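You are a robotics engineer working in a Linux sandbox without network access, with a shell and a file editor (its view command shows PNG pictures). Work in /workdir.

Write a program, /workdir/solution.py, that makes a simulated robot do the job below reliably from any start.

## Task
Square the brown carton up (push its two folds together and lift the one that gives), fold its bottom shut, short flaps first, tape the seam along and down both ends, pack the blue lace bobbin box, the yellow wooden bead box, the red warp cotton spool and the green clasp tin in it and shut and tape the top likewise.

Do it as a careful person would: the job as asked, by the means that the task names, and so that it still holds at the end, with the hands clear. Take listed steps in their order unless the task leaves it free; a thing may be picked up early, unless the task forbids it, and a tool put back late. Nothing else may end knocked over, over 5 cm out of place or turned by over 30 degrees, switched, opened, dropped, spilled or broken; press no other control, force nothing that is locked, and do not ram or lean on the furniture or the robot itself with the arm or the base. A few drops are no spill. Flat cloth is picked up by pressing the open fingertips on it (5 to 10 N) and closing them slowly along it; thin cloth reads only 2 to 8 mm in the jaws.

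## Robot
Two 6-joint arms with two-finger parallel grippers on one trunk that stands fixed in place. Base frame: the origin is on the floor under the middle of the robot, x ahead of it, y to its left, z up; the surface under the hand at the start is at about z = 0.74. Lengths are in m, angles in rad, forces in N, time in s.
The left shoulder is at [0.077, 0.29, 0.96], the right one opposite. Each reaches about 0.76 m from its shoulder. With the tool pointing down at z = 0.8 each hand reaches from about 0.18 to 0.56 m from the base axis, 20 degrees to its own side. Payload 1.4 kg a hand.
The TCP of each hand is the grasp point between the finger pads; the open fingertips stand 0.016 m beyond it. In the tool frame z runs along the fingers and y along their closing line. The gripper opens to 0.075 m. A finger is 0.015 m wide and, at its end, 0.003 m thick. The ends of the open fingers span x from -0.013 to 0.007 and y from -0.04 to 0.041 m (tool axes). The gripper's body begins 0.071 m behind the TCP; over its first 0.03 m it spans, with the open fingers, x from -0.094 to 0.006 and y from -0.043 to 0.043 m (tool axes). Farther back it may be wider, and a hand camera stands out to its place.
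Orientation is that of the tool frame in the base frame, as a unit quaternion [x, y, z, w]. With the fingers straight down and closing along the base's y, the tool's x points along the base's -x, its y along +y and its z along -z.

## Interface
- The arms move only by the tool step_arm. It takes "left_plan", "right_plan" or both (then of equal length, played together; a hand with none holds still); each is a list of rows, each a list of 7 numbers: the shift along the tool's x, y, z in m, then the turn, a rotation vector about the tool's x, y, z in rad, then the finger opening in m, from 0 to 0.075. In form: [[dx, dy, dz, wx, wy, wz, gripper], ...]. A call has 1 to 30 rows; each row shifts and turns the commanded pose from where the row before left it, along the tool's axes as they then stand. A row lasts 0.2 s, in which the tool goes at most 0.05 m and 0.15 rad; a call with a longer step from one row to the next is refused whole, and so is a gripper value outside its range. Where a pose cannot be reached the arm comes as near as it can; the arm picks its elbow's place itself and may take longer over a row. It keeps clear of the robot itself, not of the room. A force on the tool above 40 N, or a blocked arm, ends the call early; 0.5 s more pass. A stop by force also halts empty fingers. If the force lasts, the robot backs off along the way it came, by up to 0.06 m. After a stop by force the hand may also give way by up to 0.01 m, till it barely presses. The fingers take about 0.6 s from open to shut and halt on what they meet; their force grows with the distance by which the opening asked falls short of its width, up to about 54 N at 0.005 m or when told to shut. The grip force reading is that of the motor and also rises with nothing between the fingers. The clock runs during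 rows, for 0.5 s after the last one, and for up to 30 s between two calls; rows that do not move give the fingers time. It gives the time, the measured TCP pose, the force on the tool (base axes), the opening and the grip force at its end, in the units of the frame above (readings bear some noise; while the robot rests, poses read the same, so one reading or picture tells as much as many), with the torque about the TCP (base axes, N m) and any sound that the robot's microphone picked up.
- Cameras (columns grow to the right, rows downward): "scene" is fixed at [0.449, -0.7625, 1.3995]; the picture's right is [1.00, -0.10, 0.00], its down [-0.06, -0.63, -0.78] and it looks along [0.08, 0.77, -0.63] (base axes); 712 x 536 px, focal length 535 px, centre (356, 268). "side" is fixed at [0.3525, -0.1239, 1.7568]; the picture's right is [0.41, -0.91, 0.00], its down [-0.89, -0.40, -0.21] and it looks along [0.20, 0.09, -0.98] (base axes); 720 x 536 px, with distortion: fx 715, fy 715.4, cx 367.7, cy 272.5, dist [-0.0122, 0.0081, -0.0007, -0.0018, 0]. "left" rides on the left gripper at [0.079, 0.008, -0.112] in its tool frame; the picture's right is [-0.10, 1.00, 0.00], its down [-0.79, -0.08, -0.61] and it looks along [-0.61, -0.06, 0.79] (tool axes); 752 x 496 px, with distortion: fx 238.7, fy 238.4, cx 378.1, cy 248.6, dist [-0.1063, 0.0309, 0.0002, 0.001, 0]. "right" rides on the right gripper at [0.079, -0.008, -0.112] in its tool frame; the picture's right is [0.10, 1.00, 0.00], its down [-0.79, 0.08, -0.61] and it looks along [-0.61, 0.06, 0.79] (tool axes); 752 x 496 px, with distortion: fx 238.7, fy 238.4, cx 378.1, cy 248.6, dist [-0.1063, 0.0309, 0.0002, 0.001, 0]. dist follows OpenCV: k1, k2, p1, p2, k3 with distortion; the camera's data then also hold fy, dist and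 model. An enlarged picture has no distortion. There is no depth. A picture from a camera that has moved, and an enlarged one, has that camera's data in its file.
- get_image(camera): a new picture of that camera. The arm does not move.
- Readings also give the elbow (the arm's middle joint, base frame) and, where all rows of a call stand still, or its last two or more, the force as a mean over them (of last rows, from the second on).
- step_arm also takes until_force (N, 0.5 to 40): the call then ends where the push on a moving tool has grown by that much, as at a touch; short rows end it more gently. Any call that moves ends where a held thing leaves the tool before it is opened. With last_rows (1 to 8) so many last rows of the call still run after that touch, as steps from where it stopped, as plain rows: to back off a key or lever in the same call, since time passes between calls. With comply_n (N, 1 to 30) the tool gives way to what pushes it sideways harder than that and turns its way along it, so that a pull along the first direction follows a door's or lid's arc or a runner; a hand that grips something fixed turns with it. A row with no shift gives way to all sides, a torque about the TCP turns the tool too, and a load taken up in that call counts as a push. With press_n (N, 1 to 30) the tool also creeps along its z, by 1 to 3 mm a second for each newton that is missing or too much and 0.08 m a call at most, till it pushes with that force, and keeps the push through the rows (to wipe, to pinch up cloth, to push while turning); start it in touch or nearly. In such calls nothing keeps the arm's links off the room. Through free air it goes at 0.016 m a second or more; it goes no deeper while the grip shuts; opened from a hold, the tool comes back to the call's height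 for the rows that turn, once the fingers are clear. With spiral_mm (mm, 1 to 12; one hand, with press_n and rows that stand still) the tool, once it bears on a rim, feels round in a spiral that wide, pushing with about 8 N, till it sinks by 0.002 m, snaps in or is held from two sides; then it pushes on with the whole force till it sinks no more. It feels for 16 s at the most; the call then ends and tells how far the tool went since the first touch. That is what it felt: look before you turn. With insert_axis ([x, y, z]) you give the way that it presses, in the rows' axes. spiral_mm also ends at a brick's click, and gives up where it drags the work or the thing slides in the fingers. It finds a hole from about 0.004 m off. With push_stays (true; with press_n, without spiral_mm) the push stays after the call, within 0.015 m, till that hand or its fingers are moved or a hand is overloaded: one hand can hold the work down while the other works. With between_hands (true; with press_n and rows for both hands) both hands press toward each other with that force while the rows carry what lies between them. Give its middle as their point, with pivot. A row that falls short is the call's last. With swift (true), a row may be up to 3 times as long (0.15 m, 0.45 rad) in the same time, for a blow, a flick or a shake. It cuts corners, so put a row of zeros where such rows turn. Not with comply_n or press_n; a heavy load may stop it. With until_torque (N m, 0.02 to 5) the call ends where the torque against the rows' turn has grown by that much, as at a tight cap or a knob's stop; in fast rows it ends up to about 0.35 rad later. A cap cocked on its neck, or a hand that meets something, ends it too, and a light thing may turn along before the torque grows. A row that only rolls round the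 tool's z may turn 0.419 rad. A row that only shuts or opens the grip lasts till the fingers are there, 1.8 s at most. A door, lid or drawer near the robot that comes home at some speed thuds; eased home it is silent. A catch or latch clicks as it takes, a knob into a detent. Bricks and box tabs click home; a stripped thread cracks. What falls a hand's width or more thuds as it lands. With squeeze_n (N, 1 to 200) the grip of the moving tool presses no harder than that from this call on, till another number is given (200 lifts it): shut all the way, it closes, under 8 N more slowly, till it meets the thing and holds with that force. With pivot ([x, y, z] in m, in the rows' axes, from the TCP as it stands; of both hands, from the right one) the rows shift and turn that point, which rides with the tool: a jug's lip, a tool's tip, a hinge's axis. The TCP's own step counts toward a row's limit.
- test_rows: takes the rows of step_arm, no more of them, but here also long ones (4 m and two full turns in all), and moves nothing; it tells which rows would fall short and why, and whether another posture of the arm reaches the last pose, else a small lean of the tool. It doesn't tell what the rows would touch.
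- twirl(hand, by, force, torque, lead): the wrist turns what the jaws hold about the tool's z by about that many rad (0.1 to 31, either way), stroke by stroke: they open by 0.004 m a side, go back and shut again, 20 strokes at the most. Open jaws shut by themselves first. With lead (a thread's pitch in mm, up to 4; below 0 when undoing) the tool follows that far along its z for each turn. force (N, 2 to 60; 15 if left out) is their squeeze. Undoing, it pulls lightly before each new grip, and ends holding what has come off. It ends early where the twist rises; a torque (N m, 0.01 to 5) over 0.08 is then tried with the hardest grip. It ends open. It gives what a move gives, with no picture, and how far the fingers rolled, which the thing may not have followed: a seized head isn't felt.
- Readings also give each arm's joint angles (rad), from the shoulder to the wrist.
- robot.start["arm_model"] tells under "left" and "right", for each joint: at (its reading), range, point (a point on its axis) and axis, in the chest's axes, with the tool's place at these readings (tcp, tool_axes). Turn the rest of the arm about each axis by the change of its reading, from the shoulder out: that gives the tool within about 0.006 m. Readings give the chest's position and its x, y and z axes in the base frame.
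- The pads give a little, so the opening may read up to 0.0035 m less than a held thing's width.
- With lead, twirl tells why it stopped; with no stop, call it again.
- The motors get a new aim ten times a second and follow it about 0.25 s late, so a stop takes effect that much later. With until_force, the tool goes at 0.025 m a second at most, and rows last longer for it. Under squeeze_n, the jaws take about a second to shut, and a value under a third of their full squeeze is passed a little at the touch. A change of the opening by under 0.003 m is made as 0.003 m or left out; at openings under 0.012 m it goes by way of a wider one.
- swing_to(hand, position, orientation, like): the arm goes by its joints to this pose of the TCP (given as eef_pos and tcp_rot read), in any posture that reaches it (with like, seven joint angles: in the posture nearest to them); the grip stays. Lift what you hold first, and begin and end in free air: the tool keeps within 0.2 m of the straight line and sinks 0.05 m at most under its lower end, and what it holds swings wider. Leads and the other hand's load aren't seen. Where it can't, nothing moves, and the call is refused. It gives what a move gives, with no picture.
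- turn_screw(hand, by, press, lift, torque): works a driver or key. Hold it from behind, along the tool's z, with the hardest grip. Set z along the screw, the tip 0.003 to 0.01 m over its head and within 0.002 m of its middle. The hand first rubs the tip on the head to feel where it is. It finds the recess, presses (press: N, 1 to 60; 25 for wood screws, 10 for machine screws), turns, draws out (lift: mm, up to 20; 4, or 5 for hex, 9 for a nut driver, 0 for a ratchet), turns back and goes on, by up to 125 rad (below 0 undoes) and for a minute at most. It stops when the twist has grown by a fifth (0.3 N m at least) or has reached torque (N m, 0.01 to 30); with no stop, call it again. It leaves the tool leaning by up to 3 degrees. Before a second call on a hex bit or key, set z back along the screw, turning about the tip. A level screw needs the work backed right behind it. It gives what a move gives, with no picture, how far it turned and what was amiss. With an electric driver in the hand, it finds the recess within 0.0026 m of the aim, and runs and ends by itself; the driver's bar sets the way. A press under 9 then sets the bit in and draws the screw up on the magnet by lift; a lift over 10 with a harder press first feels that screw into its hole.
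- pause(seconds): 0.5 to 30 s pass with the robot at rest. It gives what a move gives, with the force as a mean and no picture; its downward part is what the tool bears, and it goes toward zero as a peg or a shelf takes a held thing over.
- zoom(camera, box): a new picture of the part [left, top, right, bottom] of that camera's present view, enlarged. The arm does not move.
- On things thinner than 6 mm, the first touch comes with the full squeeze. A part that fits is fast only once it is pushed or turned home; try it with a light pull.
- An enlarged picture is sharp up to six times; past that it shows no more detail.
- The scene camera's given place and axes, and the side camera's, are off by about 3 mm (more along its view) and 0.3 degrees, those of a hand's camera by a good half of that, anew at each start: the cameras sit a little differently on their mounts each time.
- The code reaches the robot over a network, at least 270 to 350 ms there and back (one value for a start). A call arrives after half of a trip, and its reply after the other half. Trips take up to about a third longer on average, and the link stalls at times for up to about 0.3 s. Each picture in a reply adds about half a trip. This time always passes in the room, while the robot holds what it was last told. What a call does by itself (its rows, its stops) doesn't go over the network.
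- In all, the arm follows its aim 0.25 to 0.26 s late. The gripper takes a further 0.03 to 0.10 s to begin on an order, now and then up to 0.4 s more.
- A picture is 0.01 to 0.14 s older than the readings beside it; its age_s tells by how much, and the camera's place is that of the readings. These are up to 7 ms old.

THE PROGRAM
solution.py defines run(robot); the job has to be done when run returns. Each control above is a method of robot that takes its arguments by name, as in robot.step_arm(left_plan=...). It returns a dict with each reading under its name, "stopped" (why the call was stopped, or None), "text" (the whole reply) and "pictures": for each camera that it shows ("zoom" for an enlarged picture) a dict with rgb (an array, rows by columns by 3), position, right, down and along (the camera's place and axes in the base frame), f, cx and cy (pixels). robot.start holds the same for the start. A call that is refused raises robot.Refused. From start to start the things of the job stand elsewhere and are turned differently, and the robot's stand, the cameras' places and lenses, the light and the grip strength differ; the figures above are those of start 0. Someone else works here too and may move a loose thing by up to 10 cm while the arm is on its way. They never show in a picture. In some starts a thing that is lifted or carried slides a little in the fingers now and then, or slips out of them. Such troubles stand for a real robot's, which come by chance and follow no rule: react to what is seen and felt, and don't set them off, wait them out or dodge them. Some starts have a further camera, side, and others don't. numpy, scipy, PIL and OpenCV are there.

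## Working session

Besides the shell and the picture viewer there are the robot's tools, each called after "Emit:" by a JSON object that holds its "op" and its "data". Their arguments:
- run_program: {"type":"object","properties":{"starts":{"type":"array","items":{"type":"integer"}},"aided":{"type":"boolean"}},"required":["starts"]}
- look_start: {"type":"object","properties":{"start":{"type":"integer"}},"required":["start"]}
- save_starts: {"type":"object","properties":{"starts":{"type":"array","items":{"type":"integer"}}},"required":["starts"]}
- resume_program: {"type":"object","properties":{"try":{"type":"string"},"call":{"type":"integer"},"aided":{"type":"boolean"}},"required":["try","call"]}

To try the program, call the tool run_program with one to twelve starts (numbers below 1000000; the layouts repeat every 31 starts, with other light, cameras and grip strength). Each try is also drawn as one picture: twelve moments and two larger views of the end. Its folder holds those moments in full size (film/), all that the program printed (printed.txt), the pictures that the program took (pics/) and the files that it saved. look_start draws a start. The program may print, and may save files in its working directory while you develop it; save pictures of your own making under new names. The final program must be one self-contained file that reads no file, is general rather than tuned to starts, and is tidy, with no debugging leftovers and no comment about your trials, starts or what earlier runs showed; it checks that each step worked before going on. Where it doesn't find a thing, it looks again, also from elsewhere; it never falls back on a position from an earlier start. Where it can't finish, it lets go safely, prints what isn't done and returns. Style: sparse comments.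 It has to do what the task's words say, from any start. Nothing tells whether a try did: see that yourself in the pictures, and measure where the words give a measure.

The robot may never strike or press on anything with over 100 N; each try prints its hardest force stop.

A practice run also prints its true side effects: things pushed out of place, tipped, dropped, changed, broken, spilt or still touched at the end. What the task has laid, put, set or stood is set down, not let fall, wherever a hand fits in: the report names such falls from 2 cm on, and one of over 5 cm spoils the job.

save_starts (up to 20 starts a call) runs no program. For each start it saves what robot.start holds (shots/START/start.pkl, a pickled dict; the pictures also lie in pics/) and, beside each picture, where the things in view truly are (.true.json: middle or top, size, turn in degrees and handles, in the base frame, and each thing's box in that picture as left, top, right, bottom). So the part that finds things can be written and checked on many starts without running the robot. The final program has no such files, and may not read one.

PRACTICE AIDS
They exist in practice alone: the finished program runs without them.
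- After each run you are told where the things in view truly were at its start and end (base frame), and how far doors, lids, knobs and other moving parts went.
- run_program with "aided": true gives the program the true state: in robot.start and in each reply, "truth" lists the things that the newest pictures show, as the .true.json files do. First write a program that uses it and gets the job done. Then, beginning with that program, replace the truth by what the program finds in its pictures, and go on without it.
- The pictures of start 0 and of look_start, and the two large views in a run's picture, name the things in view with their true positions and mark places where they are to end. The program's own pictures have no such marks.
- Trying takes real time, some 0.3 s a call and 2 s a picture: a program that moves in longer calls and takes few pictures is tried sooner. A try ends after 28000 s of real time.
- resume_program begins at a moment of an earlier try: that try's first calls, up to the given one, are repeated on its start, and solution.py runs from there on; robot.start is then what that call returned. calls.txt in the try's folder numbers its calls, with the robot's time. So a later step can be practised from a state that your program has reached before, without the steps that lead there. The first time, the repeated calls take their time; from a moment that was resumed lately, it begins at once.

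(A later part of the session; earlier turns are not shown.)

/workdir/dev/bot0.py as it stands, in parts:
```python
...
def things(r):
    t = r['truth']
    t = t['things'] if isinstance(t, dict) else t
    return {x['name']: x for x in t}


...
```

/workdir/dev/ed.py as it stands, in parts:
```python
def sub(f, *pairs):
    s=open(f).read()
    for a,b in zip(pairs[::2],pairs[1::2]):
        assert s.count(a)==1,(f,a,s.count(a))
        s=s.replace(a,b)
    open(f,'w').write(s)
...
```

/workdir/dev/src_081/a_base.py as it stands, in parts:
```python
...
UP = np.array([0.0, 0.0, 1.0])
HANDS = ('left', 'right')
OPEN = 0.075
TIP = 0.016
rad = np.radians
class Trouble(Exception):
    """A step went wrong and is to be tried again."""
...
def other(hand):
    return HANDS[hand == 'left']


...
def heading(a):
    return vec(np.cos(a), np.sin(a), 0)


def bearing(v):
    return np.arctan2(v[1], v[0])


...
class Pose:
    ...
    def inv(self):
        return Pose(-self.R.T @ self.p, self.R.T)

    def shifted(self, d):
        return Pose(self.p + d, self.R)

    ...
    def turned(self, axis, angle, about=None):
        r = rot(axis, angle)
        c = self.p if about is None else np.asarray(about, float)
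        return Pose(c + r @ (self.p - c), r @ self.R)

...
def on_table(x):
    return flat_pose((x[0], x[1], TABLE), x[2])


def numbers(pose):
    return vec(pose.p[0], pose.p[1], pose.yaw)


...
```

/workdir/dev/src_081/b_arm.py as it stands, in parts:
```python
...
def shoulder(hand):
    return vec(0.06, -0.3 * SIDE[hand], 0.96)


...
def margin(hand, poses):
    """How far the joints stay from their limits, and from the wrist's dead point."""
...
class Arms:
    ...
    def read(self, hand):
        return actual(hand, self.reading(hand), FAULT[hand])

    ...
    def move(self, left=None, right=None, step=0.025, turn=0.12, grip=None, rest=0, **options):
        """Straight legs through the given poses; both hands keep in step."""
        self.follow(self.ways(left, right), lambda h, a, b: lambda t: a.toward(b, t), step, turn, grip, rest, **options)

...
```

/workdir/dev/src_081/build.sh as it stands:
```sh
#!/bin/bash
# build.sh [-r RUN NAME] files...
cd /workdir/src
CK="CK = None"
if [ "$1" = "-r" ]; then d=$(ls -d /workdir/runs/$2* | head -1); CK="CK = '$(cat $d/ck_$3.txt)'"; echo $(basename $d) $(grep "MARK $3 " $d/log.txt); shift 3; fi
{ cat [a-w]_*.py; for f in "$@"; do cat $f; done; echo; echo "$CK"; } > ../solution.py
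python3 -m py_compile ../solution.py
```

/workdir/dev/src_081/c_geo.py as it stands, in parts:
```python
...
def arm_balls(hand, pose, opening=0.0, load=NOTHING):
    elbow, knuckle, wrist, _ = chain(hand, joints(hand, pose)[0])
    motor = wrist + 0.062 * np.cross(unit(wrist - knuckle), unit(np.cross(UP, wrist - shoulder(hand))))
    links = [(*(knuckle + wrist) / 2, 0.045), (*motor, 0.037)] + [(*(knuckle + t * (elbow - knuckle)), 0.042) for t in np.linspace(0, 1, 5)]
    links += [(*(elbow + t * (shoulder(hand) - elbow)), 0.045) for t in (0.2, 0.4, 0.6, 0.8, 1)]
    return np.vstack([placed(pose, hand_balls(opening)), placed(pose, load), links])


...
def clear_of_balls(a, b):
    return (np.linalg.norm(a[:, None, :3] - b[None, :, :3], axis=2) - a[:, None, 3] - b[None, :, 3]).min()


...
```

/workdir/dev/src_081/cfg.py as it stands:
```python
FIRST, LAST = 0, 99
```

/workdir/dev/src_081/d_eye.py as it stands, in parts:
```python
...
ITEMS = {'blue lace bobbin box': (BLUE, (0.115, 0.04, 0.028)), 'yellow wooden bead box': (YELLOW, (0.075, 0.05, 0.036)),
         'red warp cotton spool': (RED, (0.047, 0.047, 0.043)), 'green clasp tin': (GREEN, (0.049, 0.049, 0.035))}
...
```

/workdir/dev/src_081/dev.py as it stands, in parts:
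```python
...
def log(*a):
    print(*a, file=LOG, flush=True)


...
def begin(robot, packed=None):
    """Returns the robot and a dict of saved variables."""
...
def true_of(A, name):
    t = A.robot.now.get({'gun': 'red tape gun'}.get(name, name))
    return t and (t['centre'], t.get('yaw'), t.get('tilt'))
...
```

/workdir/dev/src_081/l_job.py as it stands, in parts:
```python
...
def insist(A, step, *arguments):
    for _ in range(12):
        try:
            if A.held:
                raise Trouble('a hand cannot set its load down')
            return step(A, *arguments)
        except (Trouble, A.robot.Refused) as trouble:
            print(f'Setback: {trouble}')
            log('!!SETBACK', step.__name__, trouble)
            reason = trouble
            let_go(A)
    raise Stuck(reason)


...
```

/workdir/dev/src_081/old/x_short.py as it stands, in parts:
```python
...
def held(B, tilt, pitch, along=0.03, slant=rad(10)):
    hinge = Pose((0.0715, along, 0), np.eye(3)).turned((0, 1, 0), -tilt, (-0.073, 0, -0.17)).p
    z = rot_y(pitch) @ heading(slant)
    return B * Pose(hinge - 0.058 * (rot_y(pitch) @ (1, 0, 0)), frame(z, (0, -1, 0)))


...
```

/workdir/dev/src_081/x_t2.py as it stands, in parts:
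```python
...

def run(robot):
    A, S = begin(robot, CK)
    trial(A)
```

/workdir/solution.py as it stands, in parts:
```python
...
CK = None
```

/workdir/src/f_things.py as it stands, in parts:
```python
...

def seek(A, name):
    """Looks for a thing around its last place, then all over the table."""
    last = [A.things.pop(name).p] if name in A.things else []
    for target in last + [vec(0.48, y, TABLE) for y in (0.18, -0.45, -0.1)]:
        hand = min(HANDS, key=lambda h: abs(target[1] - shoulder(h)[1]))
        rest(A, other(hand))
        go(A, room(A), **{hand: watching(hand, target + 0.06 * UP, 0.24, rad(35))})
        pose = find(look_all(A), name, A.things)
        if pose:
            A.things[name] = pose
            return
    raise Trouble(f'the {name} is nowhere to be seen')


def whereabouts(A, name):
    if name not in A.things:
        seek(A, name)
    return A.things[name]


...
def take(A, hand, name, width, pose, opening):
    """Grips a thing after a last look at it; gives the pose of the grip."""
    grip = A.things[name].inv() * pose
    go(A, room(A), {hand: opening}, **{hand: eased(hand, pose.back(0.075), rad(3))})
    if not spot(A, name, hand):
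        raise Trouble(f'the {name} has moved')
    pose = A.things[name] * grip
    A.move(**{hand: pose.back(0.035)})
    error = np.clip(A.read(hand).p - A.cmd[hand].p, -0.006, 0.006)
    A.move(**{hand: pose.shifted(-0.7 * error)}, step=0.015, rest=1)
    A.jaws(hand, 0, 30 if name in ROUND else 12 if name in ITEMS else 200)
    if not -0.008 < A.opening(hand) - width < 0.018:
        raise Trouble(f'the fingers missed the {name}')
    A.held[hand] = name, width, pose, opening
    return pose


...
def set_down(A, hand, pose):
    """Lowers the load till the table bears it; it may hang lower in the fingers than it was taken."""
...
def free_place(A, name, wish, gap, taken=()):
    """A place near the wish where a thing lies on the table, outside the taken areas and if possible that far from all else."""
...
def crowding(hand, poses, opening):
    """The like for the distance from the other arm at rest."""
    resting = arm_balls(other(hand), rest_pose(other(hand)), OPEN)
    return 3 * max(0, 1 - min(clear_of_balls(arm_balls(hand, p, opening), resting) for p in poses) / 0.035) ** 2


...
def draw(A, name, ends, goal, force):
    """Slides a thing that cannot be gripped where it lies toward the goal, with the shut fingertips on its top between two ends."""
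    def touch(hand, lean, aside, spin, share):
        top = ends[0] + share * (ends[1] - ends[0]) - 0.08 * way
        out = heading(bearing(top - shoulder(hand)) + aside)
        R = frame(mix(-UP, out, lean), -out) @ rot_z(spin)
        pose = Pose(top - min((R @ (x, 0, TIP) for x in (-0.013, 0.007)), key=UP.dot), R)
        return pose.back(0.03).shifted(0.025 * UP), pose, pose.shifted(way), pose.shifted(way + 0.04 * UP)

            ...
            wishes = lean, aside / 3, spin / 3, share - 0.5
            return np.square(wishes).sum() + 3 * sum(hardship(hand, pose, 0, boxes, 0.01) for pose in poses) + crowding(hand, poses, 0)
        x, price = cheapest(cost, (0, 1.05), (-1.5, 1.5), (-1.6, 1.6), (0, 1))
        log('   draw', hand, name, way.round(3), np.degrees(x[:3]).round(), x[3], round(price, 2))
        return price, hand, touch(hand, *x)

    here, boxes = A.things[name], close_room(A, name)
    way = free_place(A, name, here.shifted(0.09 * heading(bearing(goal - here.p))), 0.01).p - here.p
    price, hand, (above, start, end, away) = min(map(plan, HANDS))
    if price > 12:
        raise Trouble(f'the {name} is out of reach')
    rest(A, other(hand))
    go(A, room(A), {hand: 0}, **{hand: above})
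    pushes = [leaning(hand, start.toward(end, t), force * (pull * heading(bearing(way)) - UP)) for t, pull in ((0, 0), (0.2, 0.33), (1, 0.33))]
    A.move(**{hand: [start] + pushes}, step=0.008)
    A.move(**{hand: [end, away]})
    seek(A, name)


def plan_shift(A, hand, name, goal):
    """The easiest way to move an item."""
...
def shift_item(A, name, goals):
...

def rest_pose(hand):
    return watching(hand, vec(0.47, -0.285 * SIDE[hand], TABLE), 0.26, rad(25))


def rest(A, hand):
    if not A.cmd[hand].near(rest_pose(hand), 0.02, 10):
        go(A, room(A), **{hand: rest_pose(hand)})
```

```bash
cd /workdir/src; python3 - <<'E'
exec(open('/workdir/dev/ed.py').read())
s=open('f_things.py').read()
i=s.index("def rest_pose(hand):"); tail=s[i:]; s=s[:i].rstrip()+"\n"
s=s.replace("def seek(A, name):", tail.rstrip()+"\n\n\nRESTING = {h: arm_balls(h, rest_pose(h), OPEN) for h in HANDS}\n\n\ndef seek(A, name):",1)
s=s.replace("""    resting = arm_balls(other(hand), rest_pose(other(hand)), OPEN)
    return 3 * max(0, 1 - min(clear_of_balls(arm_balls(hand, p, opening), resting) for p in poses) / 0.035) ** 2
""","""    return 3 * max(0, 1 - min(clear_of_balls(arm_balls(hand, p, opening), RESTING[other(hand)]) for p in poses) / 0.035) ** 2
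""")
open('f_things.py','w').write(s)
open('x_draw.py','w').write('''def run(robot):
    A, S = begin(robot, CK)
    def step(f, *a):
        log('==== STEP', f.__name__, a[:1], A.state['time'])
        insist(A, f, *a)
    def stage(A, name):
        whereabouts(A, name)
        shift_item(A, name, {h: free_place(A, name, on_table((0.45, 0.2, 0)), 0.02) for h in HANDS})
        log('   is', name, numbers(A.things[name]), true_of(A, name))
    def slide(A, name):
        length, width, height = ITEMS[name][1]
        before = whereabouts(A, name)
        draw(A, name, before([(s * (length - width) / 2, 0, height) for s in (-1, 1)]), before.p + (0, 0.1 * np.sign(0.2 - before.p[1]), 0), 8)
        log('   slid', name, numbers(before), numbers(A.things[name]), true_of(A, name))
    try:
        step(get_ready)
        far = max(list(ITEMS)[:2], key=lambda n: np.linalg.norm(A.things[n].p - shoulder('left')))
        step(stage, far)
        for name in ITEMS:
            if name != far:
                step(slide, name)
        step(see_flat)
    except Stuck:
        pass
''')
E
sed -i 's/for _ in range(12):/for _ in range(3): #/' l_job.py; ./build.sh dev.py x_draw.py cfg.py; sed -i 's/for _ in range(3): #/for _ in range(12):/' l_job.py; timeout 200 python3 fake.py 13 2>&1 | grep -vE "^#|spots" | tail -22 | cut -c1-170
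```

```text
Traceback (most recent call last):
  File "/workdir/src/fake.py", line 65, in <module>
    ns['run'](R())
    ~~~~~~~~~^^^^^
  File "<string>", line 2327, in run
  File "<string>", line 2314, in step
  File "<string>", line 2097, in insist
  File "<string>", line 2317, in stage
  File "<string>", line 1310, in shift_item
  File "<string>", line 1276, in draw
  File "<string>", line 1154, in seek
  File "<string>", line 826, in find
  File "<string>", line 778, in __init__
AttributeError: 'NoneType' object has no attribute 'colours'
```

Emit:
{"op": "run_program", "data": {"starts": [106,3,35,104], "aided": true}}

```text
start 106: the program ran to its end; ended at 241 s after 86 calls; force stops 0; side effects: none; picture: runs/082_start106/film.png
truly, at the start (base frame, m): blue lace bobbin box middle [0.739, 0.235, 0.754], turned -136.0 degrees; brown carton inside top [0.44, -0.012, 0.813], turned -96.0 degrees; yellow wooden bead box middle [0.546, 0.379, 0.758], turned 141.0 degrees; red warp cotton spool middle [0.361, 0.244, 0.761], turned 152.0 degrees; green clasp tin middle [0.569, 0.167, 0.757], turned -127.0 degrees; brown carton front bottom flap middle [0.399, -0.008, 0.741], turned to 0.0 degrees (shut 90.0, open 0.0); brown carton left bottom flap middle [0.406, 0.022, 0.747], turned to 0.0 degrees (shut 90.0, open 0.0); brown carton back bottom flap middle [0.385, -0.147, 0.75], turned to 0.0 degrees (shut 90.0, open 0.0); brown carton right bottom flap middle [0.386, -0.177, 0.744], turned to -0.0 degrees (shut 90.0, open 0.0); brown carton left wall middle [0.487, 0.014, 0.747], turned to 2.0 degrees (shut 90.0, open 0.0); brown carton back wall middle [0.47, -0.155, 0.75], turned to 178.0 degrees (shut 90.0, open 0.0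); brown carton right wall middle [0.467, -0.185, 0.744], turned to 2.0 degrees (shut 90.0, open 0.0); brown carton left top flap middle [0.569, 0.006, 0.747], turned to 0.0 degrees (shut 90.0, open 0.0); brown carton front top flap middle [0.569, -0.025, 0.741], turned to 0.0 degrees (shut 90.0, open 0.0); brown carton back top flap middle [0.555, -0.164, 0.75], turned to 0.0 degrees (shut 90.0, open 0.0); brown carton right top flap middle [0.549, -0.193, 0.744], turned to -0.0 degrees (shut 90.0, open 0.0)
truly, at the end (base frame, m): brown carton middle [0.484, -0.016, 0.741], turned -96.0 degrees; blue lace bobbin box middle [0.458, 0.198, 0.754], turned 178.0 degrees; brown carton inside top [0.44, -0.012, 0.813], turned -96.0 degrees; yellow wooden bead box middle [0.547, 0.291, 0.758], turned 141.0 degrees; red warp cotton spool middle [0.357, 0.162, 0.761], turned 151.0 degrees; green clasp tin middle [0.573, 0.206, 0.758], turned -127.0 degrees; brown carton back bottom flap middle [0.385, -0.147, 0.75], turned to 0.0 degrees (shut 90.0, open 0.0); brown carton right bottom flap middle [0.386, -0.177, 0.744], turned to -0.0 degrees (shut 90.0, open 0.0); brown carton left bottom flap middle [0.406, 0.022, 0.747], turned to 0.0 degrees (shut 90.0, open 0.0); brown carton front bottom flap middle [0.399, -0.008, 0.741], turned to 0.0 degrees (shut 90.0, open 0.0); brown carton back wall middle [0.47, -0.155, 0.75], turned to 178.0 degrees (shut 90.0, open 0.0); brown carton right wall middle [0.467, -0.185, 0.744], turned to 2.0 degrees (shut 90.0, open 0.0); brown carton left wall middle [0.487, 0.014, 0.747], turned to 2.0 degrees (shut 90.0, open 0.0); brown carton right top flap middle [0.549, -0.193, 0.744], turned to -0.0 degrees (shut 90.0, open 0.0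); brown carton back top flap middle [0.555, -0.164, 0.75], turned to 0.0 degrees (shut 90.0, open 0.0); brown carton left top flap middle [0.569, 0.006, 0.747], turned to 0.0 degrees (shut 90.0, open 0.0)
truly, parts that move: brown carton front bottom flap turns from 90 (shut) to 0 (open) degrees: 0 at the start, 0 to 0 on the way, 0 at the end; brown carton left bottom flap turns from 90 (shut) to 0 (open) degrees: 0 at the start, 0 to 0 on the way, 0 at the end; brown carton back bottom flap turns from 90 (shut) to 0 (open) degrees: 0 at the start, 0 to 0 on the way, 0 at the end; brown carton right bottom flap turns from 90 (shut) to 0 (open) degrees: -0 at the start, -0 to -0 on the way, -0 at the end; brown carton left wall turns from 90 (shut) to 0 (open) degrees: 2 at the start, 2 to 2 on the way, 2 at the end; brown carton back wall turns from 90 (shut) to 0 (open) degrees: 178 at the start, 178 to 178 on the way, 178 at the end; brown carton right wall turns from 90 (shut) to 0 (open) degrees: 2 at the start, 2 to 2 on the way, 2 at the end; brown carton left top flap turns from 90 (shut) to 0 (open) degrees: 0 at the start, 0 to 0 on the way, 0 at the end

start 3: the program ran to its end; ended at 229 s after 81 calls; force stops 0; side effects: none; picture: runs/082_start3/film.png
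truly, at the start (base frame, m): blue lace bobbin box middle [0.412, 0.129, 0.754], turned -137.0 degrees; brown carton inside top [0.444, -0.07, 0.813], turned -75.0 degrees; yellow wooden bead box middle [0.701, 0.038, 0.758], turned 40.0 degrees; red warp cotton spool middle [0.557, 0.111, 0.761], turned -31.0 degrees; green clasp tin middle [0.503, 0.245, 0.757], turned -32.0 degrees; brown carton back bottom flap middle [0.44, -0.216, 0.75], turned to 0.0 degrees (shut 90.0, open 0.0); brown carton front bottom flap middle [0.404, -0.081, 0.741], turned to 0.0 degrees (shut 90.0, open 0.0); brown carton left bottom flap middle [0.4, -0.051, 0.747], turned to 0.0 degrees (shut 90.0, open 0.0); brown carton right bottom flap middle [0.452, -0.244, 0.744], turned to -0.0 degrees (shut 90.0, open 0.0); brown carton back wall middle [0.523, -0.194, 0.75], turned to 178.0 degrees (shut 90.0, open 0.0); brown carton left wall middle [0.479, -0.029, 0.747], turned to 2.0 degrees (shut 90.0, open 0.0); brown carton right wall middle [0.531, -0.223, 0.744], turned to 2.0 degrees (shut 90.0, open 0.0); brown carton back top flap middle [0.606, -0.172, 0.75], turned to 0.0 degrees (shut 90.0, open 0.0); brown carton front top flap middle [0.569, -0.036, 0.741], turned to 0.0 degrees (shut 90.0, open 0.0); brown carton left top flap middle [0.558, -0.008, 0.747], turned to 0.0 degrees (shut 90.0, open 0.0); brown carton right top flap middle [0.61, -0.202, 0.744], turned to -0.0 degrees (shut 90.0, open 0.0)
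truly, at the end (base frame, m): blue lace bobbin box middle [0.412, 0.129, 0.754], turned -137.0 degrees; brown carton inside top [0.444, -0.07, 0.813], turned -75.0 degrees; yellow wooden bead box middle [0.621, 0.167, 0.765], turned 42.0 degrees; red warp cotton spool middle [0.518, 0.13, 0.761], turned -31.0 degrees; green clasp tin middle [0.503, 0.245, 0.757], turned -32.0 degrees; brown carton left top flap middle [0.558, -0.008, 0.747], turned to 0.0 degrees (shut 90.0, open 0.0); brown carton front top flap middle [0.569, -0.036, 0.741], turned to 0.0 degrees (shut 90.0, open 0.0); brown carton left wall middle [0.479, -0.029, 0.747], turned to 2.0 degrees (shut 90.0, open 0.0); brown carton left bottom flap middle [0.4, -0.051, 0.747], turned to 0.0 degrees (shut 90.0, open 0.0); brown carton front bottom flap middle [0.404, -0.081, 0.741], turned to 0.0 degrees (shut 90.0, open 0.0); brown carton back top flap middle [0.606, -0.172, 0.75], turned to 0.0 degrees (shut 90.0, open 0.0); brown carton back bottom flap middle [0.44, -0.216, 0.75], turned to 0.0 degrees (shut 90.0, open 0.0); brown carton right bottom flap middle [0.452, -0.244, 0.744], turned to -0.0 degrees (shut 90.0, open 0.0); brown carton back wall middle [0.523, -0.194, 0.75], turned to 178.0 degrees (shut 90.0, open 0.0); brown carton right top flap middle [0.61, -0.202, 0.744], turned to -0.0 degrees (shut 90.0, open 0.0); brown carton right wall middle [0.531, -0.223, 0.744], turned to 2.0 degrees (shut 90.0, open 0.0)
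truly, parts that move: brown carton back bottom flap turns from 90 (shut) to 0 (open) degrees: 0 at the start, 0 to 0 on the way, 0 at the end; brown carton front bottom flap turns from 90 (shut) to 0 (open) degrees: 0 at the start, 0 to 0 on the way, 0 at the end; brown carton left bottom flap turns from 90 (shut) to 0 (open) degrees: 0 at the start, 0 to 0 on the way, 0 at the end; brown carton right bottom flap turns from 90 (shut) to 0 (open) degrees: -0 at the start, -0 to -0 on the way, -0 at the end; brown carton back wall turns from 90 (shut) to 0 (open) degrees: 178 at the start, 178 to 178 on the way, 178 at the end; brown carton left wall turns from 90 (shut) to 0 (open) degrees: 2 at the start, 2 to 2 on the way, 2 at the end; brown carton right wall turns from 90 (shut) to 0 (open) degrees: 2 at the start, 2 to 2 on the way, 2 at the end; brown carton back top flap turns from 90 (shut) to 0 (open) degrees: 0 at the start, 0 to 0 on the way, 0 at the end
Setback: the yellow wooden bead box has moved
Setback: the fingers missed the yellow wooden bead box
Setback: the fingers missed the yellow wooden bead box

start 35: the program ran to its end; ended at 187 s after 70 calls; force stops 0; side effects: none; picture: runs/082_start35/film.png
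truly, at the start (base frame, m): blue lace bobbin box middle [0.637, 0.066, 0.754], turned 88.0 degrees; brown carton inside top [0.476, -0.124, 0.813], turned -101.0 degrees; yellow wooden bead box middle [0.656, 0.188, 0.758], turned 109.0 degrees; red warp cotton spool middle [0.438, 0.151, 0.761], turned -101.0 degrees; green clasp tin middle [0.554, 0.238, 0.757], turned -101.0 degrees; brown carton back bottom flap middle [0.41, -0.254, 0.75], turned to 0.0 degrees (shut 90.0, open 0.0); brown carton front bottom flap middle [0.436, -0.117, 0.741], turned to 0.0 degrees (shut 90.0, open 0.0); brown carton left bottom flap middle [0.445, -0.088, 0.747], turned to 0.0 degrees (shut 90.0, open 0.0); brown carton right bottom flap middle [0.407, -0.284, 0.744], turned to -0.0 degrees (shut 90.0, open 0.0); brown carton back wall middle [0.494, -0.27, 0.75], turned to 178.0 degrees (shut 90.0, open 0.0); brown carton left wall middle [0.526, -0.103, 0.747], turned to 2.0 degrees (shut 90.0, open 0.0); brown carton right wall middle [0.488, -0.3, 0.744], turned to 2.0 degrees (shut 90.0, open 0.0); brown carton back top flap middle [0.578, -0.286, 0.75], turned to 0.0 degrees (shut 90.0, open 0.0); brown carton front top flap middle [0.604, -0.149, 0.741], turned to 0.0 degrees (shut 90.0, open 0.0); brown carton left top flap middle [0.606, -0.119, 0.747], turned to 0.0 degrees (shut 90.0, open 0.0); brown carton right top flap middle [0.569, -0.315, 0.744], turned to -0.0 degrees (shut 90.0, open 0.0)
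truly, at the end (base frame, m): brown carton middle [0.52, -0.133, 0.741], turned -101.0 degrees; blue lace bobbin box middle [0.465, 0.3, 0.754], turned -42.0 degrees; brown carton inside top [0.476, -0.124, 0.813], turned -101.0 degrees; yellow wooden bead box middle [0.666, 0.27, 0.758], turned 109.0 degrees; red warp cotton spool middle [0.433, 0.271, 0.761], turned -101.0 degrees; green clasp tin middle [0.56, 0.153, 0.758], turned -101.0 degrees; brown carton back bottom flap middle [0.41, -0.254, 0.75], turned to 0.0 degrees (shut 90.0, open 0.0); brown carton left bottom flap middle [0.445, -0.088, 0.747], turned to 0.0 degrees (shut 90.0, open 0.0); brown carton right bottom flap middle [0.407, -0.284, 0.744], turned to -0.0 degrees (shut 90.0, open 0.0); brown carton front bottom flap middle [0.436, -0.117, 0.741], turned to 0.0 degrees (shut 90.0, open 0.0); brown carton left wall middle [0.526, -0.103, 0.747], turned to 2.0 degrees (shut 90.0, open 0.0); brown carton back wall middle [0.494, -0.27, 0.75], turned to 178.0 degrees (shut 90.0, open 0.0); brown carton right wall middle [0.488, -0.3, 0.744], turned to 2.0 degrees (shut 90.0, open 0.0); brown carton left top flap middle [0.606, -0.119, 0.747], turned to 0.0 degrees (shut 90.0, open 0.0); brown carton back top flap middle [0.578, -0.286, 0.75], turned to 0.0 degrees (shut 90.0, open 0.0); brown carton right top flap middle [0.569, -0.315, 0.744], turned to -0.0 degrees (shut 90.0, open 0.0)
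truly, parts that move: brown carton back bottom flap turns from 90 (shut) to 0 (open) degrees: 0 at the start, 0 to 0 on the way, 0 at the end; brown carton front bottom flap turns from 90 (shut) to 0 (open) degrees: 0 at the start, 0 to 0 on the way, 0 at the end; brown carton left bottom flap turns from 90 (shut) to 0 (open) degrees: 0 at the start, 0 to 0 on the way, 0 at the end; brown carton right bottom flap turns from 90 (shut) to 0 (open) degrees: -0 at the start, -0 to -0 on the way, -0 at the end; brown carton back wall turns from 90 (shut) to 0 (open) degrees: 178 at the start, 178 to 178 on the way, 178 at the end; brown carton left wall turns from 90 (shut) to 0 (open) degrees: 2 at the start, 2 to 2 on the way, 2 at the end; brown carton right wall turns from 90 (shut) to 0 (open) degrees: 2 at the start, 2 to 2 on the way, 2 at the end; brown carton back top flap turns from 90 (shut) to 0 (open) degrees: 0 at the start, 0 to 0 on the way, 0 at the end

start 104: the program ran to its end; ended at 159 s after 62 calls; force stops 0; side effects: none; picture: runs/082_start104/film.png
truly, at the start (base frame, m): brown carton middle [0.347, -0.068, 0.741], turned -62.0 degrees; blue lace bobbin box middle [0.335, 0.132, 0.754], turned 88.0 degrees; brown carton inside top [0.308, -0.089, 0.813], turned -62.0 degrees; yellow wooden bead box middle [0.514, 0.153, 0.758], turned -101.0 degrees; red warp cotton spool middle [0.409, 0.252, 0.761], turned -138.0 degrees; green clasp tin middle [0.43, 0.094, 0.757], turned -116.0 degrees; brown carton left bottom flap middle [0.261, -0.08, 0.747], turned to 0.0 degrees (shut 90.0, open 0.0); brown carton front bottom flap middle [0.272, -0.108, 0.741], turned to 0.0 degrees (shut 90.0, open 0.0); brown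 carton left wall middle [0.333, -0.041, 0.747], turned to 2.0 degrees (shut 90.0, open 0.0); brown carton back bottom flap middle [0.338, -0.231, 0.75], turned to 0.0 degrees (shut 90.0, open 0.0); brown carton back wall middle [0.413, -0.191, 0.75], turned to 178.0 degrees (shut 90.0, open 0.0); brown carton left top flap middle [0.405, -0.002, 0.747], turned to 0.0 degrees (shut 90.0, open 0.0); brown carton front top flap middle [0.423, -0.027, 0.741], turned to 0.0 degrees (shut 90.0, open 0.0); brown carton right bottom flap middle [0.355, -0.256, 0.744], turned to -0.0 degrees (shut 90.0, open 0.0); brown carton right wall middle [0.428, -0.218, 0.744], turned to 2.0 degrees (shut 90.0, open 0.0); brown carton back top flap middle [0.489, -0.151, 0.75], turned to 0.0 degrees (shut 90.0, open 0.0)
truly, at the end (base frame, m): brown carton middle [0.347, -0.068, 0.741], turned -62.0 degrees; blue lace bobbin box middle [0.331, 0.219, 0.754], turned 88.0 degrees; brown carton inside top [0.308, -0.089, 0.813], turned -62.0 degrees; yellow wooden bead box middle [0.478, 0.248, 0.758], turned 121.0 degrees; red warp cotton spool middle [0.361, 0.126, 0.761], turned -139.0 degrees; green clasp tin middle [0.426, 0.238, 0.758], turned -116.0 degrees; brown carton back bottom flap middle [0.338, -0.231, 0.75], turned to 0.0 degrees (shut 90.0, open 0.0); brown carton right bottom flap middle [0.355, -0.256, 0.744], turned to -0.0 degrees (shut 90.0, open 0.0); brown carton left top flap middle [0.405, -0.002, 0.747], turned to 0.0 degrees (shut 90.0, open 0.0); brown carton left wall middle [0.333, -0.041, 0.747], turned to 2.0 degrees (shut 90.0, open 0.0); brown carton front bottom flap middle [0.272, -0.108, 0.741], turned to 0.0 degrees (shut 90.0, open 0.0); brown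 carton left bottom flap middle [0.261, -0.08, 0.747], turned to 0.0 degrees (shut 90.0, open 0.0); brown carton back wall middle [0.413, -0.191, 0.75], turned to 178.0 degrees (shut 90.0, open 0.0); brown carton front top flap middle [0.423, -0.027, 0.741], turned to 0.0 degrees (shut 90.0, open 0.0); brown carton right wall middle [0.428, -0.218, 0.744], turned to 2.0 degrees (shut 90.0, open 0.0); brown carton back top flap middle [0.489, -0.151, 0.75], turned to 0.0 degrees (shut 90.0, open 0.0)
truly, parts that move: brown carton left bottom flap turns from 90 (shut) to 0 (open) degrees: 0 at the start, 0 to 0 on the way, 0 at the end; brown carton front bottom flap turns from 90 (shut) to 0 (open) degrees: 0 at the start, 0 to 0 on the way, 0 at the end; brown carton left wall turns from 90 (shut) to 0 (open) degrees: 2 at the start, 2 to 2 on the way, 2 at the end; brown carton back bottom flap turns from 90 (shut) to 0 (open) degrees: 0 at the start, 0 to 0 on the way, 0 at the end; brown carton back wall turns from 90 (shut) to 0 (open) degrees: 178 at the start, 178 to 178 on the way, 178 at the end; brown carton left top flap turns from 90 (shut) to 0 (open) degrees: 0 at the start, 0 to 0 on the way, 0 at the end; brown carton front top flap turns from 90 (shut) to 0 (open) degrees: 0 at the start, 0 to 0 on the way, 0 at the end; brown carton right bottom flap turns from 90 (shut) to 0 (open) degrees: -0 at the start, -0 to -0 on the way, -0 at the end
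```

```bash
cd /workdir/runs; for s in 106 3 35 104; do echo "=== $s"; grep -E "STEP|SETBACK|LETGO|   draw|   plan|   is |slid|out of reach|route" 082_start$s/log.txt | grep -vE "[0-9]{2}\.[0-9]+$" | cut -c1-210; done
```

```text
=== 106
==== STEP get_ready () 0.0
   plan left blue lace bobbin box [0.74 0.24] [0.46 0.2 ] [ 53. -17.   2.] [0.0524 0.008 ] 5.54
   draw left blue lace bobbin box [-0.089  0.003  0.   ] [ 41.  17. -75.] 0.30503045567007997 0.75
   draw left blue lace bobbin box [-0.089 -0.012  0.   ] [ 57. -16.  84.] 0.8404281147894911 1.37
   plan left blue lace bobbin box [0.73 0.23] [0.46 0.2 ] [ 42. -18.  -4.] [0.0522 0.0081] 4.87
   draw left blue lace bobbin box [-0.074  0.004  0.   ] [ 39.  17. -61.] 0.33511967933037357 0.63
   plan left blue lace bobbin box [0.66 0.24] [0.46 0.2 ] [38. -1. -2.] [0.0526 0.0108] 0.45
   is blue lace bobbin box [ 0.4646  0.2007 -0.0402] ([0.458, 0.198, 0.754], 178.0, 0)
   draw left yellow wooden bead box [ 0.   -0.09  0.  ] [10. -0. -1.] 0.5156911772696982 0.03
   slid yellow wooden bead box [0.5515 0.3839 2.4594] [0.5523 0.2951 2.4755] ([0.547, 0.291, 0.758], 141.0, 0)
   draw left red warp cotton spool [ 0.   -0.09  0.  ] [ 0. -0.  0.] 0.5006934699475698 0.0
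   draw right red warp cotton spool [ 0.   -0.09  0.  ] [38. 13. 80.] 0.45014126260171494 0.66
   slid red warp cotton spool [0.3651 0.2491 2.7935] [0.3619 0.1658 1.2725] ([0.357, 0.162, 0.761], 151.0, 0)
   draw left green clasp tin [0.    0.045 0.   ] [16.  1. -1.] 0.5015830255079881 0.08
   draw right green clasp tin [0.    0.045 0.   ] [ 56.  19. -89.] 0.49803770704190925 1.24
   slid green clasp tin [0.5739 0.1709 0.0279] [0.5775 0.2082 0.0155] ([0.573, 0.206, 0.758], -127.0, 0)
=== 3
==== STEP get_ready () 0.0
   draw left yellow wooden bead box [-0.075  0.05   0.   ] [ 50. -17.  79.] 0.5491902863447565 0.99
   draw right yellow wooden bead box [-0.075  0.05   0.   ] [ 60. -17.  90.] 0.9960723806413142 1.76
   plan left yellow wooden bead box [0.68 0.07] [0.42 0.23] [ 52. -23.  -3.] [0.0687 0.0083] 9.42
   draw left yellow wooden bead box [-0.047  0.047  0.   ] [ 41.  19. -75.] 0.468230037832204 0.71
   draw right yellow wooden bead box [-0.047  0.047  0.   ] [ 60. -10.  85.] 0.07381788405353701 1.56
   plan left yellow wooden bead box [0.65 0.12] [0.42 0.23] [ 35. -17.  -2.] [0.0748 0.008 ] 1.54
!!SETBACK stage the yellow wooden bead box has moved
   plan left yellow wooden bead box [0.66 0.11] [0.42 0.23] [ 29. -22.   3.] [0.0702 0.0081] 2.48
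   draw left yellow wooden bead box [-0.05  0.07  0.  ] [ 35.  15. -55.] 0.43985003503579906 0.48
   draw right yellow wooden bead box [-0.05  0.07  0.  ] [ 60. -16.  73.] 0.00393226015773962 2.05
   plan left yellow wooden bead box [0.61 0.18] [0.42 0.23] [31. -3.  0.] [0.0681 0.0175] 0.23
!!SETBACK stage the fingers missed the yellow wooden bead box
   plan left yellow wooden bead box [0.62 0.17] [0.42 0.23] [34. -4. -1.] [0.0718 0.0168] 0.3
!!SETBACK stage the fingers missed the yellow wooden bead box
=== 35
==== STEP get_ready () 0.0
   plan left blue lace bobbin box [0.64 0.07] [0.45 0.23] [37. 18. -6.] [0.0521 0.0081] 5.04
   draw left blue lace bobbin box [-0.069  0.058  0.   ] [ 34. -16.  49.] 0.5722966105842203 0.45
   draw right blue lace bobbin box [-0.069  0.058  0.   ] [ 42.  16. -73.] 0.34637540671298755 0.76
   plan left blue lace bobbin box [0.58 0.12] [0.45 0.23] [-11.  -6.   0.] [0.0535 0.0109] 0.27
   plan right blue lace bobbin box [0.58 0.12] [0.45 0.23] [ 48. -16.  40.] [0.0521 0.008 ] 6.95
   is blue lace bobbin box [0.4466 0.2283 0.004 ] ([0.449, 0.221, 0.754], 0.0, 0)
   draw left yellow wooden bead box [0.   0.09 0.  ] [ 30. -14.  48.] 0.5252328792789956 0.35
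   slid yellow wooden bead box [0.6575 0.193  1.8991] [0.6673 0.2749 1.888 ] ([0.666, 0.27, 0.758], 109.0, 0)
   draw left red warp cotton spool [0.    0.135 0.   ] [0. 0. 0.] 0.5001825094255411 0.0
   draw right red warp cotton spool [0.    0.135 0.   ] [47.  1. 80.] 0.5356143850076757 0.88
   slid red warp cotton spool [0.4388 0.1566 2.8379] [0.4351 0.2771 1.2866] ([0.433, 0.271, 0.761], -101.0, 0)
   draw left green clasp tin [ 0.   -0.09  0.  ] [ 15.   3. -14.] 0.5059227503035734 0.08
   draw right green clasp tin [ 0.   -0.09  0.  ] [ 60.  18. -90.] 0.44224412156170323 1.44
   slid green clasp tin [0.5559 0.2433 0.0424] [0.5605 0.1577 1.8657] ([0.56, 0.153, 0.758], -101.0, 0)
=== 104
==== STEP get_ready () 0.0
   plan left yellow wooden bead box [0.52 0.15] [0.45 0.17] [-0. -0.  0.] [0.0662 0.018 ] 0.0
   plan right yellow wooden bead box [0.52 0.15] [0.45 0.17] [ 45. -10.  21.] [0.0721 0.01  ] 1.36
   is yellow wooden bead box [0.4505 0.1697 0.0064] ([0.447, 0.172, 0.758], -179.0, 0)
   draw left blue lace bobbin box [0.   0.09 0.  ] [ 0. -0.  0.] 0.5004039022697951 0.0
   draw right blue lace bobbin box [0.   0.09 0.  ] [23. 13. 76.] 0.31433804061393766 0.41
   slid blue lace bobbin box [0.3397 0.1293 1.532 ] [0.3357 0.2166 1.5355] ([0.331, 0.219, 0.754], 88.0, 0)
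   draw left red warp cotton spool [-0.045 -0.135  0.   ] [ 0. -0.  0.] 0.5006934699475698 0.0
   draw right red warp cotton spool [-0.045 -0.135  0.   ] [41. -5. 76.] 0.5329150439857432 0.72
   slid red warp cotton spool [0.4133 0.249  1.2349] [0.3657 0.1234 1.2328] ([0.361, 0.126, 0.761], -139.0, 0)
   draw left green clasp tin [0.   0.15 0.  ] [ 0. -0. -0.] 0.49935282889276894 0.0
   draw right green clasp tin [0.   0.15 0.  ] [ 36. -10.  77.] 0.5117779494543923 0.61
   slid green clasp tin [0.4354 0.0909 0.0203] [ 0.4303  0.2345 -0.031 ] ([0.426, 0.238, 0.758], -116.0, 0)
```

```bash
cd /workdir/runs; awk '/STEP stage/{f=1} f' 082_start3/log.txt | grep -vE "spots|PIC|TRUE|plan right|draw right" | cut -c1-150 | head -48; echo; awk '/STEP stage/{f=1} f' 082_start106/log.txt | grep -vE "spots|PIC|TRUE|plan right|draw right" | cut -c1-150 | head -18; cd /workdir/src;  sed -n '/^def item_shape/,$p' d_eye.py
```

```text
==== STEP stage ('yellow wooden bead box',) 32.0
   plan left yellow wooden bead box [0.71 0.04] [0.42 0.23] [-28.  23.  55.] [0.0694 0.0089] 34.71
   draw left yellow wooden bead box [-0.075  0.05   0.   ] [ 50. -17.  79.] 0.5491902863447565 0.99
#20 t67 r [353 -288 971] e[2 1 -1|0 -0 0] F[-2 -1 -1] o74.9 
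#21 t72 l [680 52 833] e[-1 1 1|0 0 1] F[1 -1 1] o0.0 
#22 t78 l [605 95 760] e[7 -3 6|-0 -2 -0] F[5 -3 1] o0.0 
#23 t79 l [623 87 825] e[0 1 -2|-0 -0 0] F[1 -1 -2] o0.0 
#24 t83 l [571 93 988] e[0 -1 -3|0 0 -0] F[-2 2 -3] o0.0 
   find yellow wooden bead box [0.6843 0.0672 0.8101] 1 0.52 70
   plan left yellow wooden bead box [0.68 0.07] [0.42 0.23] [ 52. -23.  -3.] [0.0687 0.0083] 9.42
   draw left yellow wooden bead box [-0.047  0.047  0.   ] [ 41.  19. -75.] 0.468230037832204 0.71
#29 t105 l [657 71 838] e[-2 0 1|0 0 -0] F[-3 1 2] o0.0 
#30 t111 l [643 113 798] e[36 -17 38|-6 -10 1] F[5 -4 8] o0.0 
#31 t112 l [632 116 826] e[0 -1 -3|-0 0 0] F[0 -0 -2] o0.0 
#32 t116 l [549 118 988] e[1 -1 -3|0 -0 1] F[0 0 -2] o0.0 
   find yellow wooden bead box [0.6497 0.1155 0.7485] 1 0.53 72
   plan left yellow wooden bead box [0.65 0.12] [0.42 0.23] [ 35. -17.  -2.] [0.0748 0.008 ] 1.54
#37 t132 l [599 96 833] e[-1 -0 1|-0 0 -0] F[2 0 1] o74.9 
   spot yellow wooden bead box [0.6497 0.1155 0.7485] [0.6692 0.1239 0.786 ] 0.38 27 ([0.646, 0.111, 0.765], 43.0, 90)
#39 t135 l [511 159 989] e[0 -0 -2|0 0 0] F[4 -1 1] o74.9 
   find yellow wooden bead box [0.6581 0.1101 0.7838] 1 0.55 78
!!SETBACK stage the yellow wooden bead box has moved
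#44 t139 l [510 159 988] e[-1 0 -1|0 0 0] F[-0 0 -0] o74.9 
#45 t141 l [478 167 1055] e[1 -2 -3|0 0 -0] F[-3 0 -2] o74.9 
#47 t143 r [354 -288 971] e[1 0 0|0 0 -0] F[-3 1 -1] o74.9 
#48 t145 r [329 -288 1045] e[1 1 -1|0 -0 0] F[-1 -0 -3] o74.9 
   plan left yellow wooden bead box [0.66 0.11] [0.42 0.23] [ 29. -22.   3.] [0.0702 0.0081] 2.48
   draw left yellow wooden bead box [-0.05  0.07  0.  ] [ 35.  15. -55.] 0.43985003503579906 0.48
#50 t160 r [350 -287 974] e[-1 3 2|-0 0 0] F[0 -0 2] o74.9 
#51 t163 l [636 111 842] e[-2 1 1|0 0 -0] F[-6 3 -0] o0.0 
#52 t168 l [619 176 801] e[36 -17 30|-5 -9 1] F[4 -4 9] o0.0 
#53 t170 l [604 179 829] e[-1 -1 -2|-0 0 0] F[1 -1 -2] o0.0 
#54 t173 l [520 155 990] e[1 0 -1|0 0 1] F[-1 0 -2] o0.0 
   find yellow wooden bead box [0.6145 0.1805 0.7134] 1 0.53 70
   plan left yellow wooden bead box [0.61 0.18] [0.42 0.23] [31. -3.  0.] [0.0681 0.0175] 0.23
#59 t186 l [577 153 829] e[-1 -0 1|-0 -0 -0] F[-4 2 1] o67.8 
   spot yellow wooden bead box [0.6145 0.1805 0.7134] [0.6232 0.1707 0.7065] 0.41 32 ([0.612, 0.176, 0.765], 42.0, 90)
#61 t188 l [602 157 794] e[-2 1 -0|0 0 1] F[-7 4 0] o67.8 
#62 t190 l [617 167 765] e[-2 1 1|0 0 0] F[-6 1 2] o67.8 
#63 t194 l [619 166 765] e[0 -0 1|0 -0 0] F[-0 -0 1] o36.2 
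!!SETBACK stage the fingers missed the yellow wooden bead box
#64 t195 l [619 166 765] e[0 -0 0|0 0 0] F[-1 1 0] o44.2 
#65 t197 l [595 147 834] e[1 -0 -3|-0 0 -0] F[4 -2 -1] o44.2 
#67 t199 r [350 -285 973] e[-0 1 0|0 0 0] F[-1 -0 0] o74.9 
#68 t201 r [324 -286 1047] e[-0 0 -0|-0 -0 0] F[-0 -1 -2] o74.9 
   plan left yellow wooden bead box [0.62 0.17] [0.42 0.23] [34. -4. -1.] [0.0718 0.0168] 0.3
#70 t212 r [350 -290 973] e[-1 -0 2|-0 0 -0] F[-0 -0 2] o74.9 
#71 t214 l [581 142 823] e[-2 -0 -3|-0 1 -0] F[8 -4 -1] o72.0 

==== STEP stage ('blue lace bobbin box',) 31.4
   plan left blue lace bobbin box [0.74 0.24] [0.46 0.2 ] [ 53. -17.   2.] [0.0524 0.008 ] 5.54
   draw left blue lace bobbin box [-0.089  0.003  0.   ] [ 41.  17. -75.] 0.30503045567007997 0.75
#20 t67 r [353 -288 971] e[2 1 -0|0 0 -0] F[-3 -0 -2] o75.0 
#21 t70 l [716 230 829] e[5 -0 -0|0 0 -0] F[-7 0 2] o0.0 
#22 t76 l [616 240 755] e[4 1 2|-0 -1 0] F[4 -1 -3] o0.0 
#23 t78 l [640 237 820] e[-0 1 -1|0 0 -0] F[0 0 -2] o0.0 
#24 t81 l [599 252 988] e[1 0 -3|0 0 1] F[-2 1 -2] o0.0 
   find blue lace bobbin box [ 0.8047  0.2438 -2.4361] 1 0.73 102
   plan left blue lace bobbin box [0.8  0.24] [0.46 0.2 ] [ 54. -23.  10.] [0.0591 0.0081] 32.27
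   draw left blue lace bobbin box [-0.089 -0.012  0.   ] [ 57. -16.  84.] 0.8404281147894911 1.37
#29 t104 l [753 236 818] e[-1 0 -1|0 0 0] F[2 -1 1] o0.0 
#30 t110 l [688 214 774] e[26 -2 36|1 -9 -1] F[5 1 6] o0.0 
#31 t112 l [689 216 815] e[0 1 -3|0 -0 0] F[5 -1 -3] o0.0 
#32 t115 l [658 253 985] e[1 -2 -4|0 0 -0] F[-5 1 -2] o0.0 
   find blue lace bobbin box [0.7272 0.2334 0.6812] 1 0.81 106
   plan left blue lace bobbin box [0.73 0.23] [0.46 0.2 ] [ 42. -18.  -4.] [0.0522 0.0081] 4.87
   draw left blue lace bobbin box [-0.074  0.004  0.   ] [ 39.  17. -61.] 0.33511967933037357 0.63
def item_shape(name):
    length, width, height = ITEMS[name][1]
    if name not in ROUND:
        return block((0, 0, height / 2), vec(length, width, height) / 2)
    return drum((0, 0, height / 2), width / 2 - 0.0005, height / 2, 0.004 if 'spool' in name else 0.0)


def gun_parts():
    """Roll and handle; the origin is the roller's middle, x runs from the handle to it."""
    roll = drum((-0.105, 0.058, -0.0005), 0.0525, 0.0262, sides=20)
    handle = block((-0.23, 0.0334, 0.002), (0.0646, 0.009, 0.015))
    plate = np.array([(*xy, z) for xy in ((-0.175, 0.004), (-0.175, 0.075), (-0.071, 0.075), (0.004, 0)) for z in (-0.04, -0.027)])
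    return [([roll], TAPE, [handle, plate]), ([handle], RED, [roll, plate])]


def lying(roll, pitch, height):
    return Pose(height * UP, rot_y(rad(pitch)) @ rot((1, 0, 0), rad(roll))) * flat_pose(-0.029 * UP, 0)


def moved(pose, parts):
    return [([pose(s) for s in solids], paint, [pose(s) for s in others]) for solids, paint, others in parts]


def item_parts(name):
    if 'tin' in name:
        return [([item_shape(name)], GREEN, []), ([drum((0, 0, 0.035), 0.0218, 0.0002)], Label(), [])]
    return [([item_shape(name)], ITEMS[name][0], [])]


def flaps(end, angles):
    """Boxes for the flaps at +x, -x (the long ones), +y and -y, each turned inward by its angle."""
    boxes = []
    for out, angle in zip(np.array([(1, 0, 0), (-1, 0, 0), (0, 1, 0), (0, -1, 0)]), angles):
        hinge = out * (0.07, 0.1, 0) + (end * (0.05 - 0.003 * abs(out[1])) - 0.05) * UP
        axes = np.column_stack([mix(end * UP, -out, angle), np.cross(UP, out), mix(out, end * UP, angle)])
        boxes.append((Pose(hinge + 0.035 * axes[:, 0], axes), vec(0.035, 0.098 if out[0] else 0.067, 0.0015)))
    return boxes


def open_carton(skew, upper, lower):
    """The origin is the middle of the upper rim and y runs along the seam."""
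    solids = [block((0, 0, -0.05), (0.0715, 0.1015, 0.0485))] + [p(CUBE * half) for p, half in flaps(1, upper) + flaps(-1, lower)]
    return [([s @ np.array([[np.cos(skew), np.sin(skew), 0], [0, 1, 0], [0, 0, 1]]) for s in solids], BROWN, [])]


ON_PLATE, ON_HUB = lying(0, 0, 0.029), lying(180, -2.7, 0.027)
ON_EDGE = lying(-90, -19.6, 0.049), lying(90, -8, 0.046), lying(-90, 48.6, 0.085)
SHAPES = {'carton': [(flat_carton(), BROWN, [])], 'gun': moved(GUN_MIDDLE, gun_parts()), **{name: item_parts(name) for name in ITEMS}}
```

```bash
cd /workdir/src; python3 - <<'E'
exec(open('/workdir/dev/ed.py').read())
sub('f_things.py', "        top = ends[0] + share * (ends[1] - ends[0]) - 0.08 * way\n", "        top = ends[0] + share * (ends[1] - ends[0]) - 0.016 * ahead\n",
"        pose = Pose(top - min((R @ (x, 0, TIP) for x in (-0.013, 0.007)), key=UP.dot), R)\n",
"        pose = Pose(top - R @ (-0.003 - 0.01 * np.clip(4 * R[2, 0], -1, 1), 0, TIP), R)\n",
"    price, hand, (above, start, end, away) = min(map(plan, HANDS))\n", "    ahead = heading(bearing(way))\n    price, hand, (above, start, end, away) = min(map(plan, HANDS))\n",
"force * (pull * heading(bearing(way)) - UP)) for t, pull in ((0, 0), (0.2, 0.33), (1, 0.33))]", "force * (pull * ahead - UP)) for t, pull in ((0, 0), (0.2, 0.33), (1, 0.33))]",
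"""    if not -0.008 < A.opening(hand) - width < 0.018:
        raise Trouble(f'the fingers missed the {name}')
    A.held[hand] = name, width, pose, opening
""", """    narrowest = min(ITEMS[name][1]) if name in ITEMS else width
    if not narrowest - 0.008 < A.opening(hand) < width + 0.018:
        raise Trouble(f'the fingers missed the {name}')
    A.held[hand] = name, min(width, A.opening(hand)), pose, opening
""")
s=open('x_draw.py').read()
s=s.replace("""        for name in ITEMS:
            if name != far:
                step(slide, name)
        step(see_flat)
""","""        for k in range(3):
            step(away, far, k)
            step(stage, far)
""").replace("    try:\n","""    def away(A, name, k):
        # put it far out with the long side along the fingers, then let the program fetch it
        yaw = rad((60, -50, 85)[k])
        goal = free_place(A, name, on_table((0.665, (0.2, 0.3, 0.1)[k], yaw)), 0.02)
        price, pick, end, put, opening = plan_shift(A, 'left', name, on_table((0.53, goal.p[1], yaw)))
        pick = take(A, 'left', name, ITEMS[name][1][1], pick, opening)
        grip = A.things[name].inv() * pick
        mid = free_place(A, name, on_table((0.5, goal.p[1], yaw)), 0.02)
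        mid = min((mid, mid.turned(UP, np.pi)), key=lambda m: -margin('left', [m * grip]))
        A.move(left=[pick.shifted(0.06 * UP), (mid * grip).shifted(0.06 * UP)])
        set_down(A, 'left', mid * grip)
        A.things[name] = mid
        rest(A, 'left')
        for x in (0.09, 0.075):
            here = A.things[name]
            draw(A, name, [here((0, 0, ITEMS[name][1][2]))] * 2, here.p + (1, 0, 0), 8)
        log('   far', name, numbers(A.things[name]), true_of(A, name))
    try:
""",1)
open('x_draw.py','w').write(s)
E
sed -i 's/for _ in range(12):/for _ in range(3): #/' l_job.py; ./build.sh dev.py x_draw.py cfg.py; sed -i 's/for _ in range(3): #/for _ in range(12):/' l_job.py
```

```text
(no output)
```

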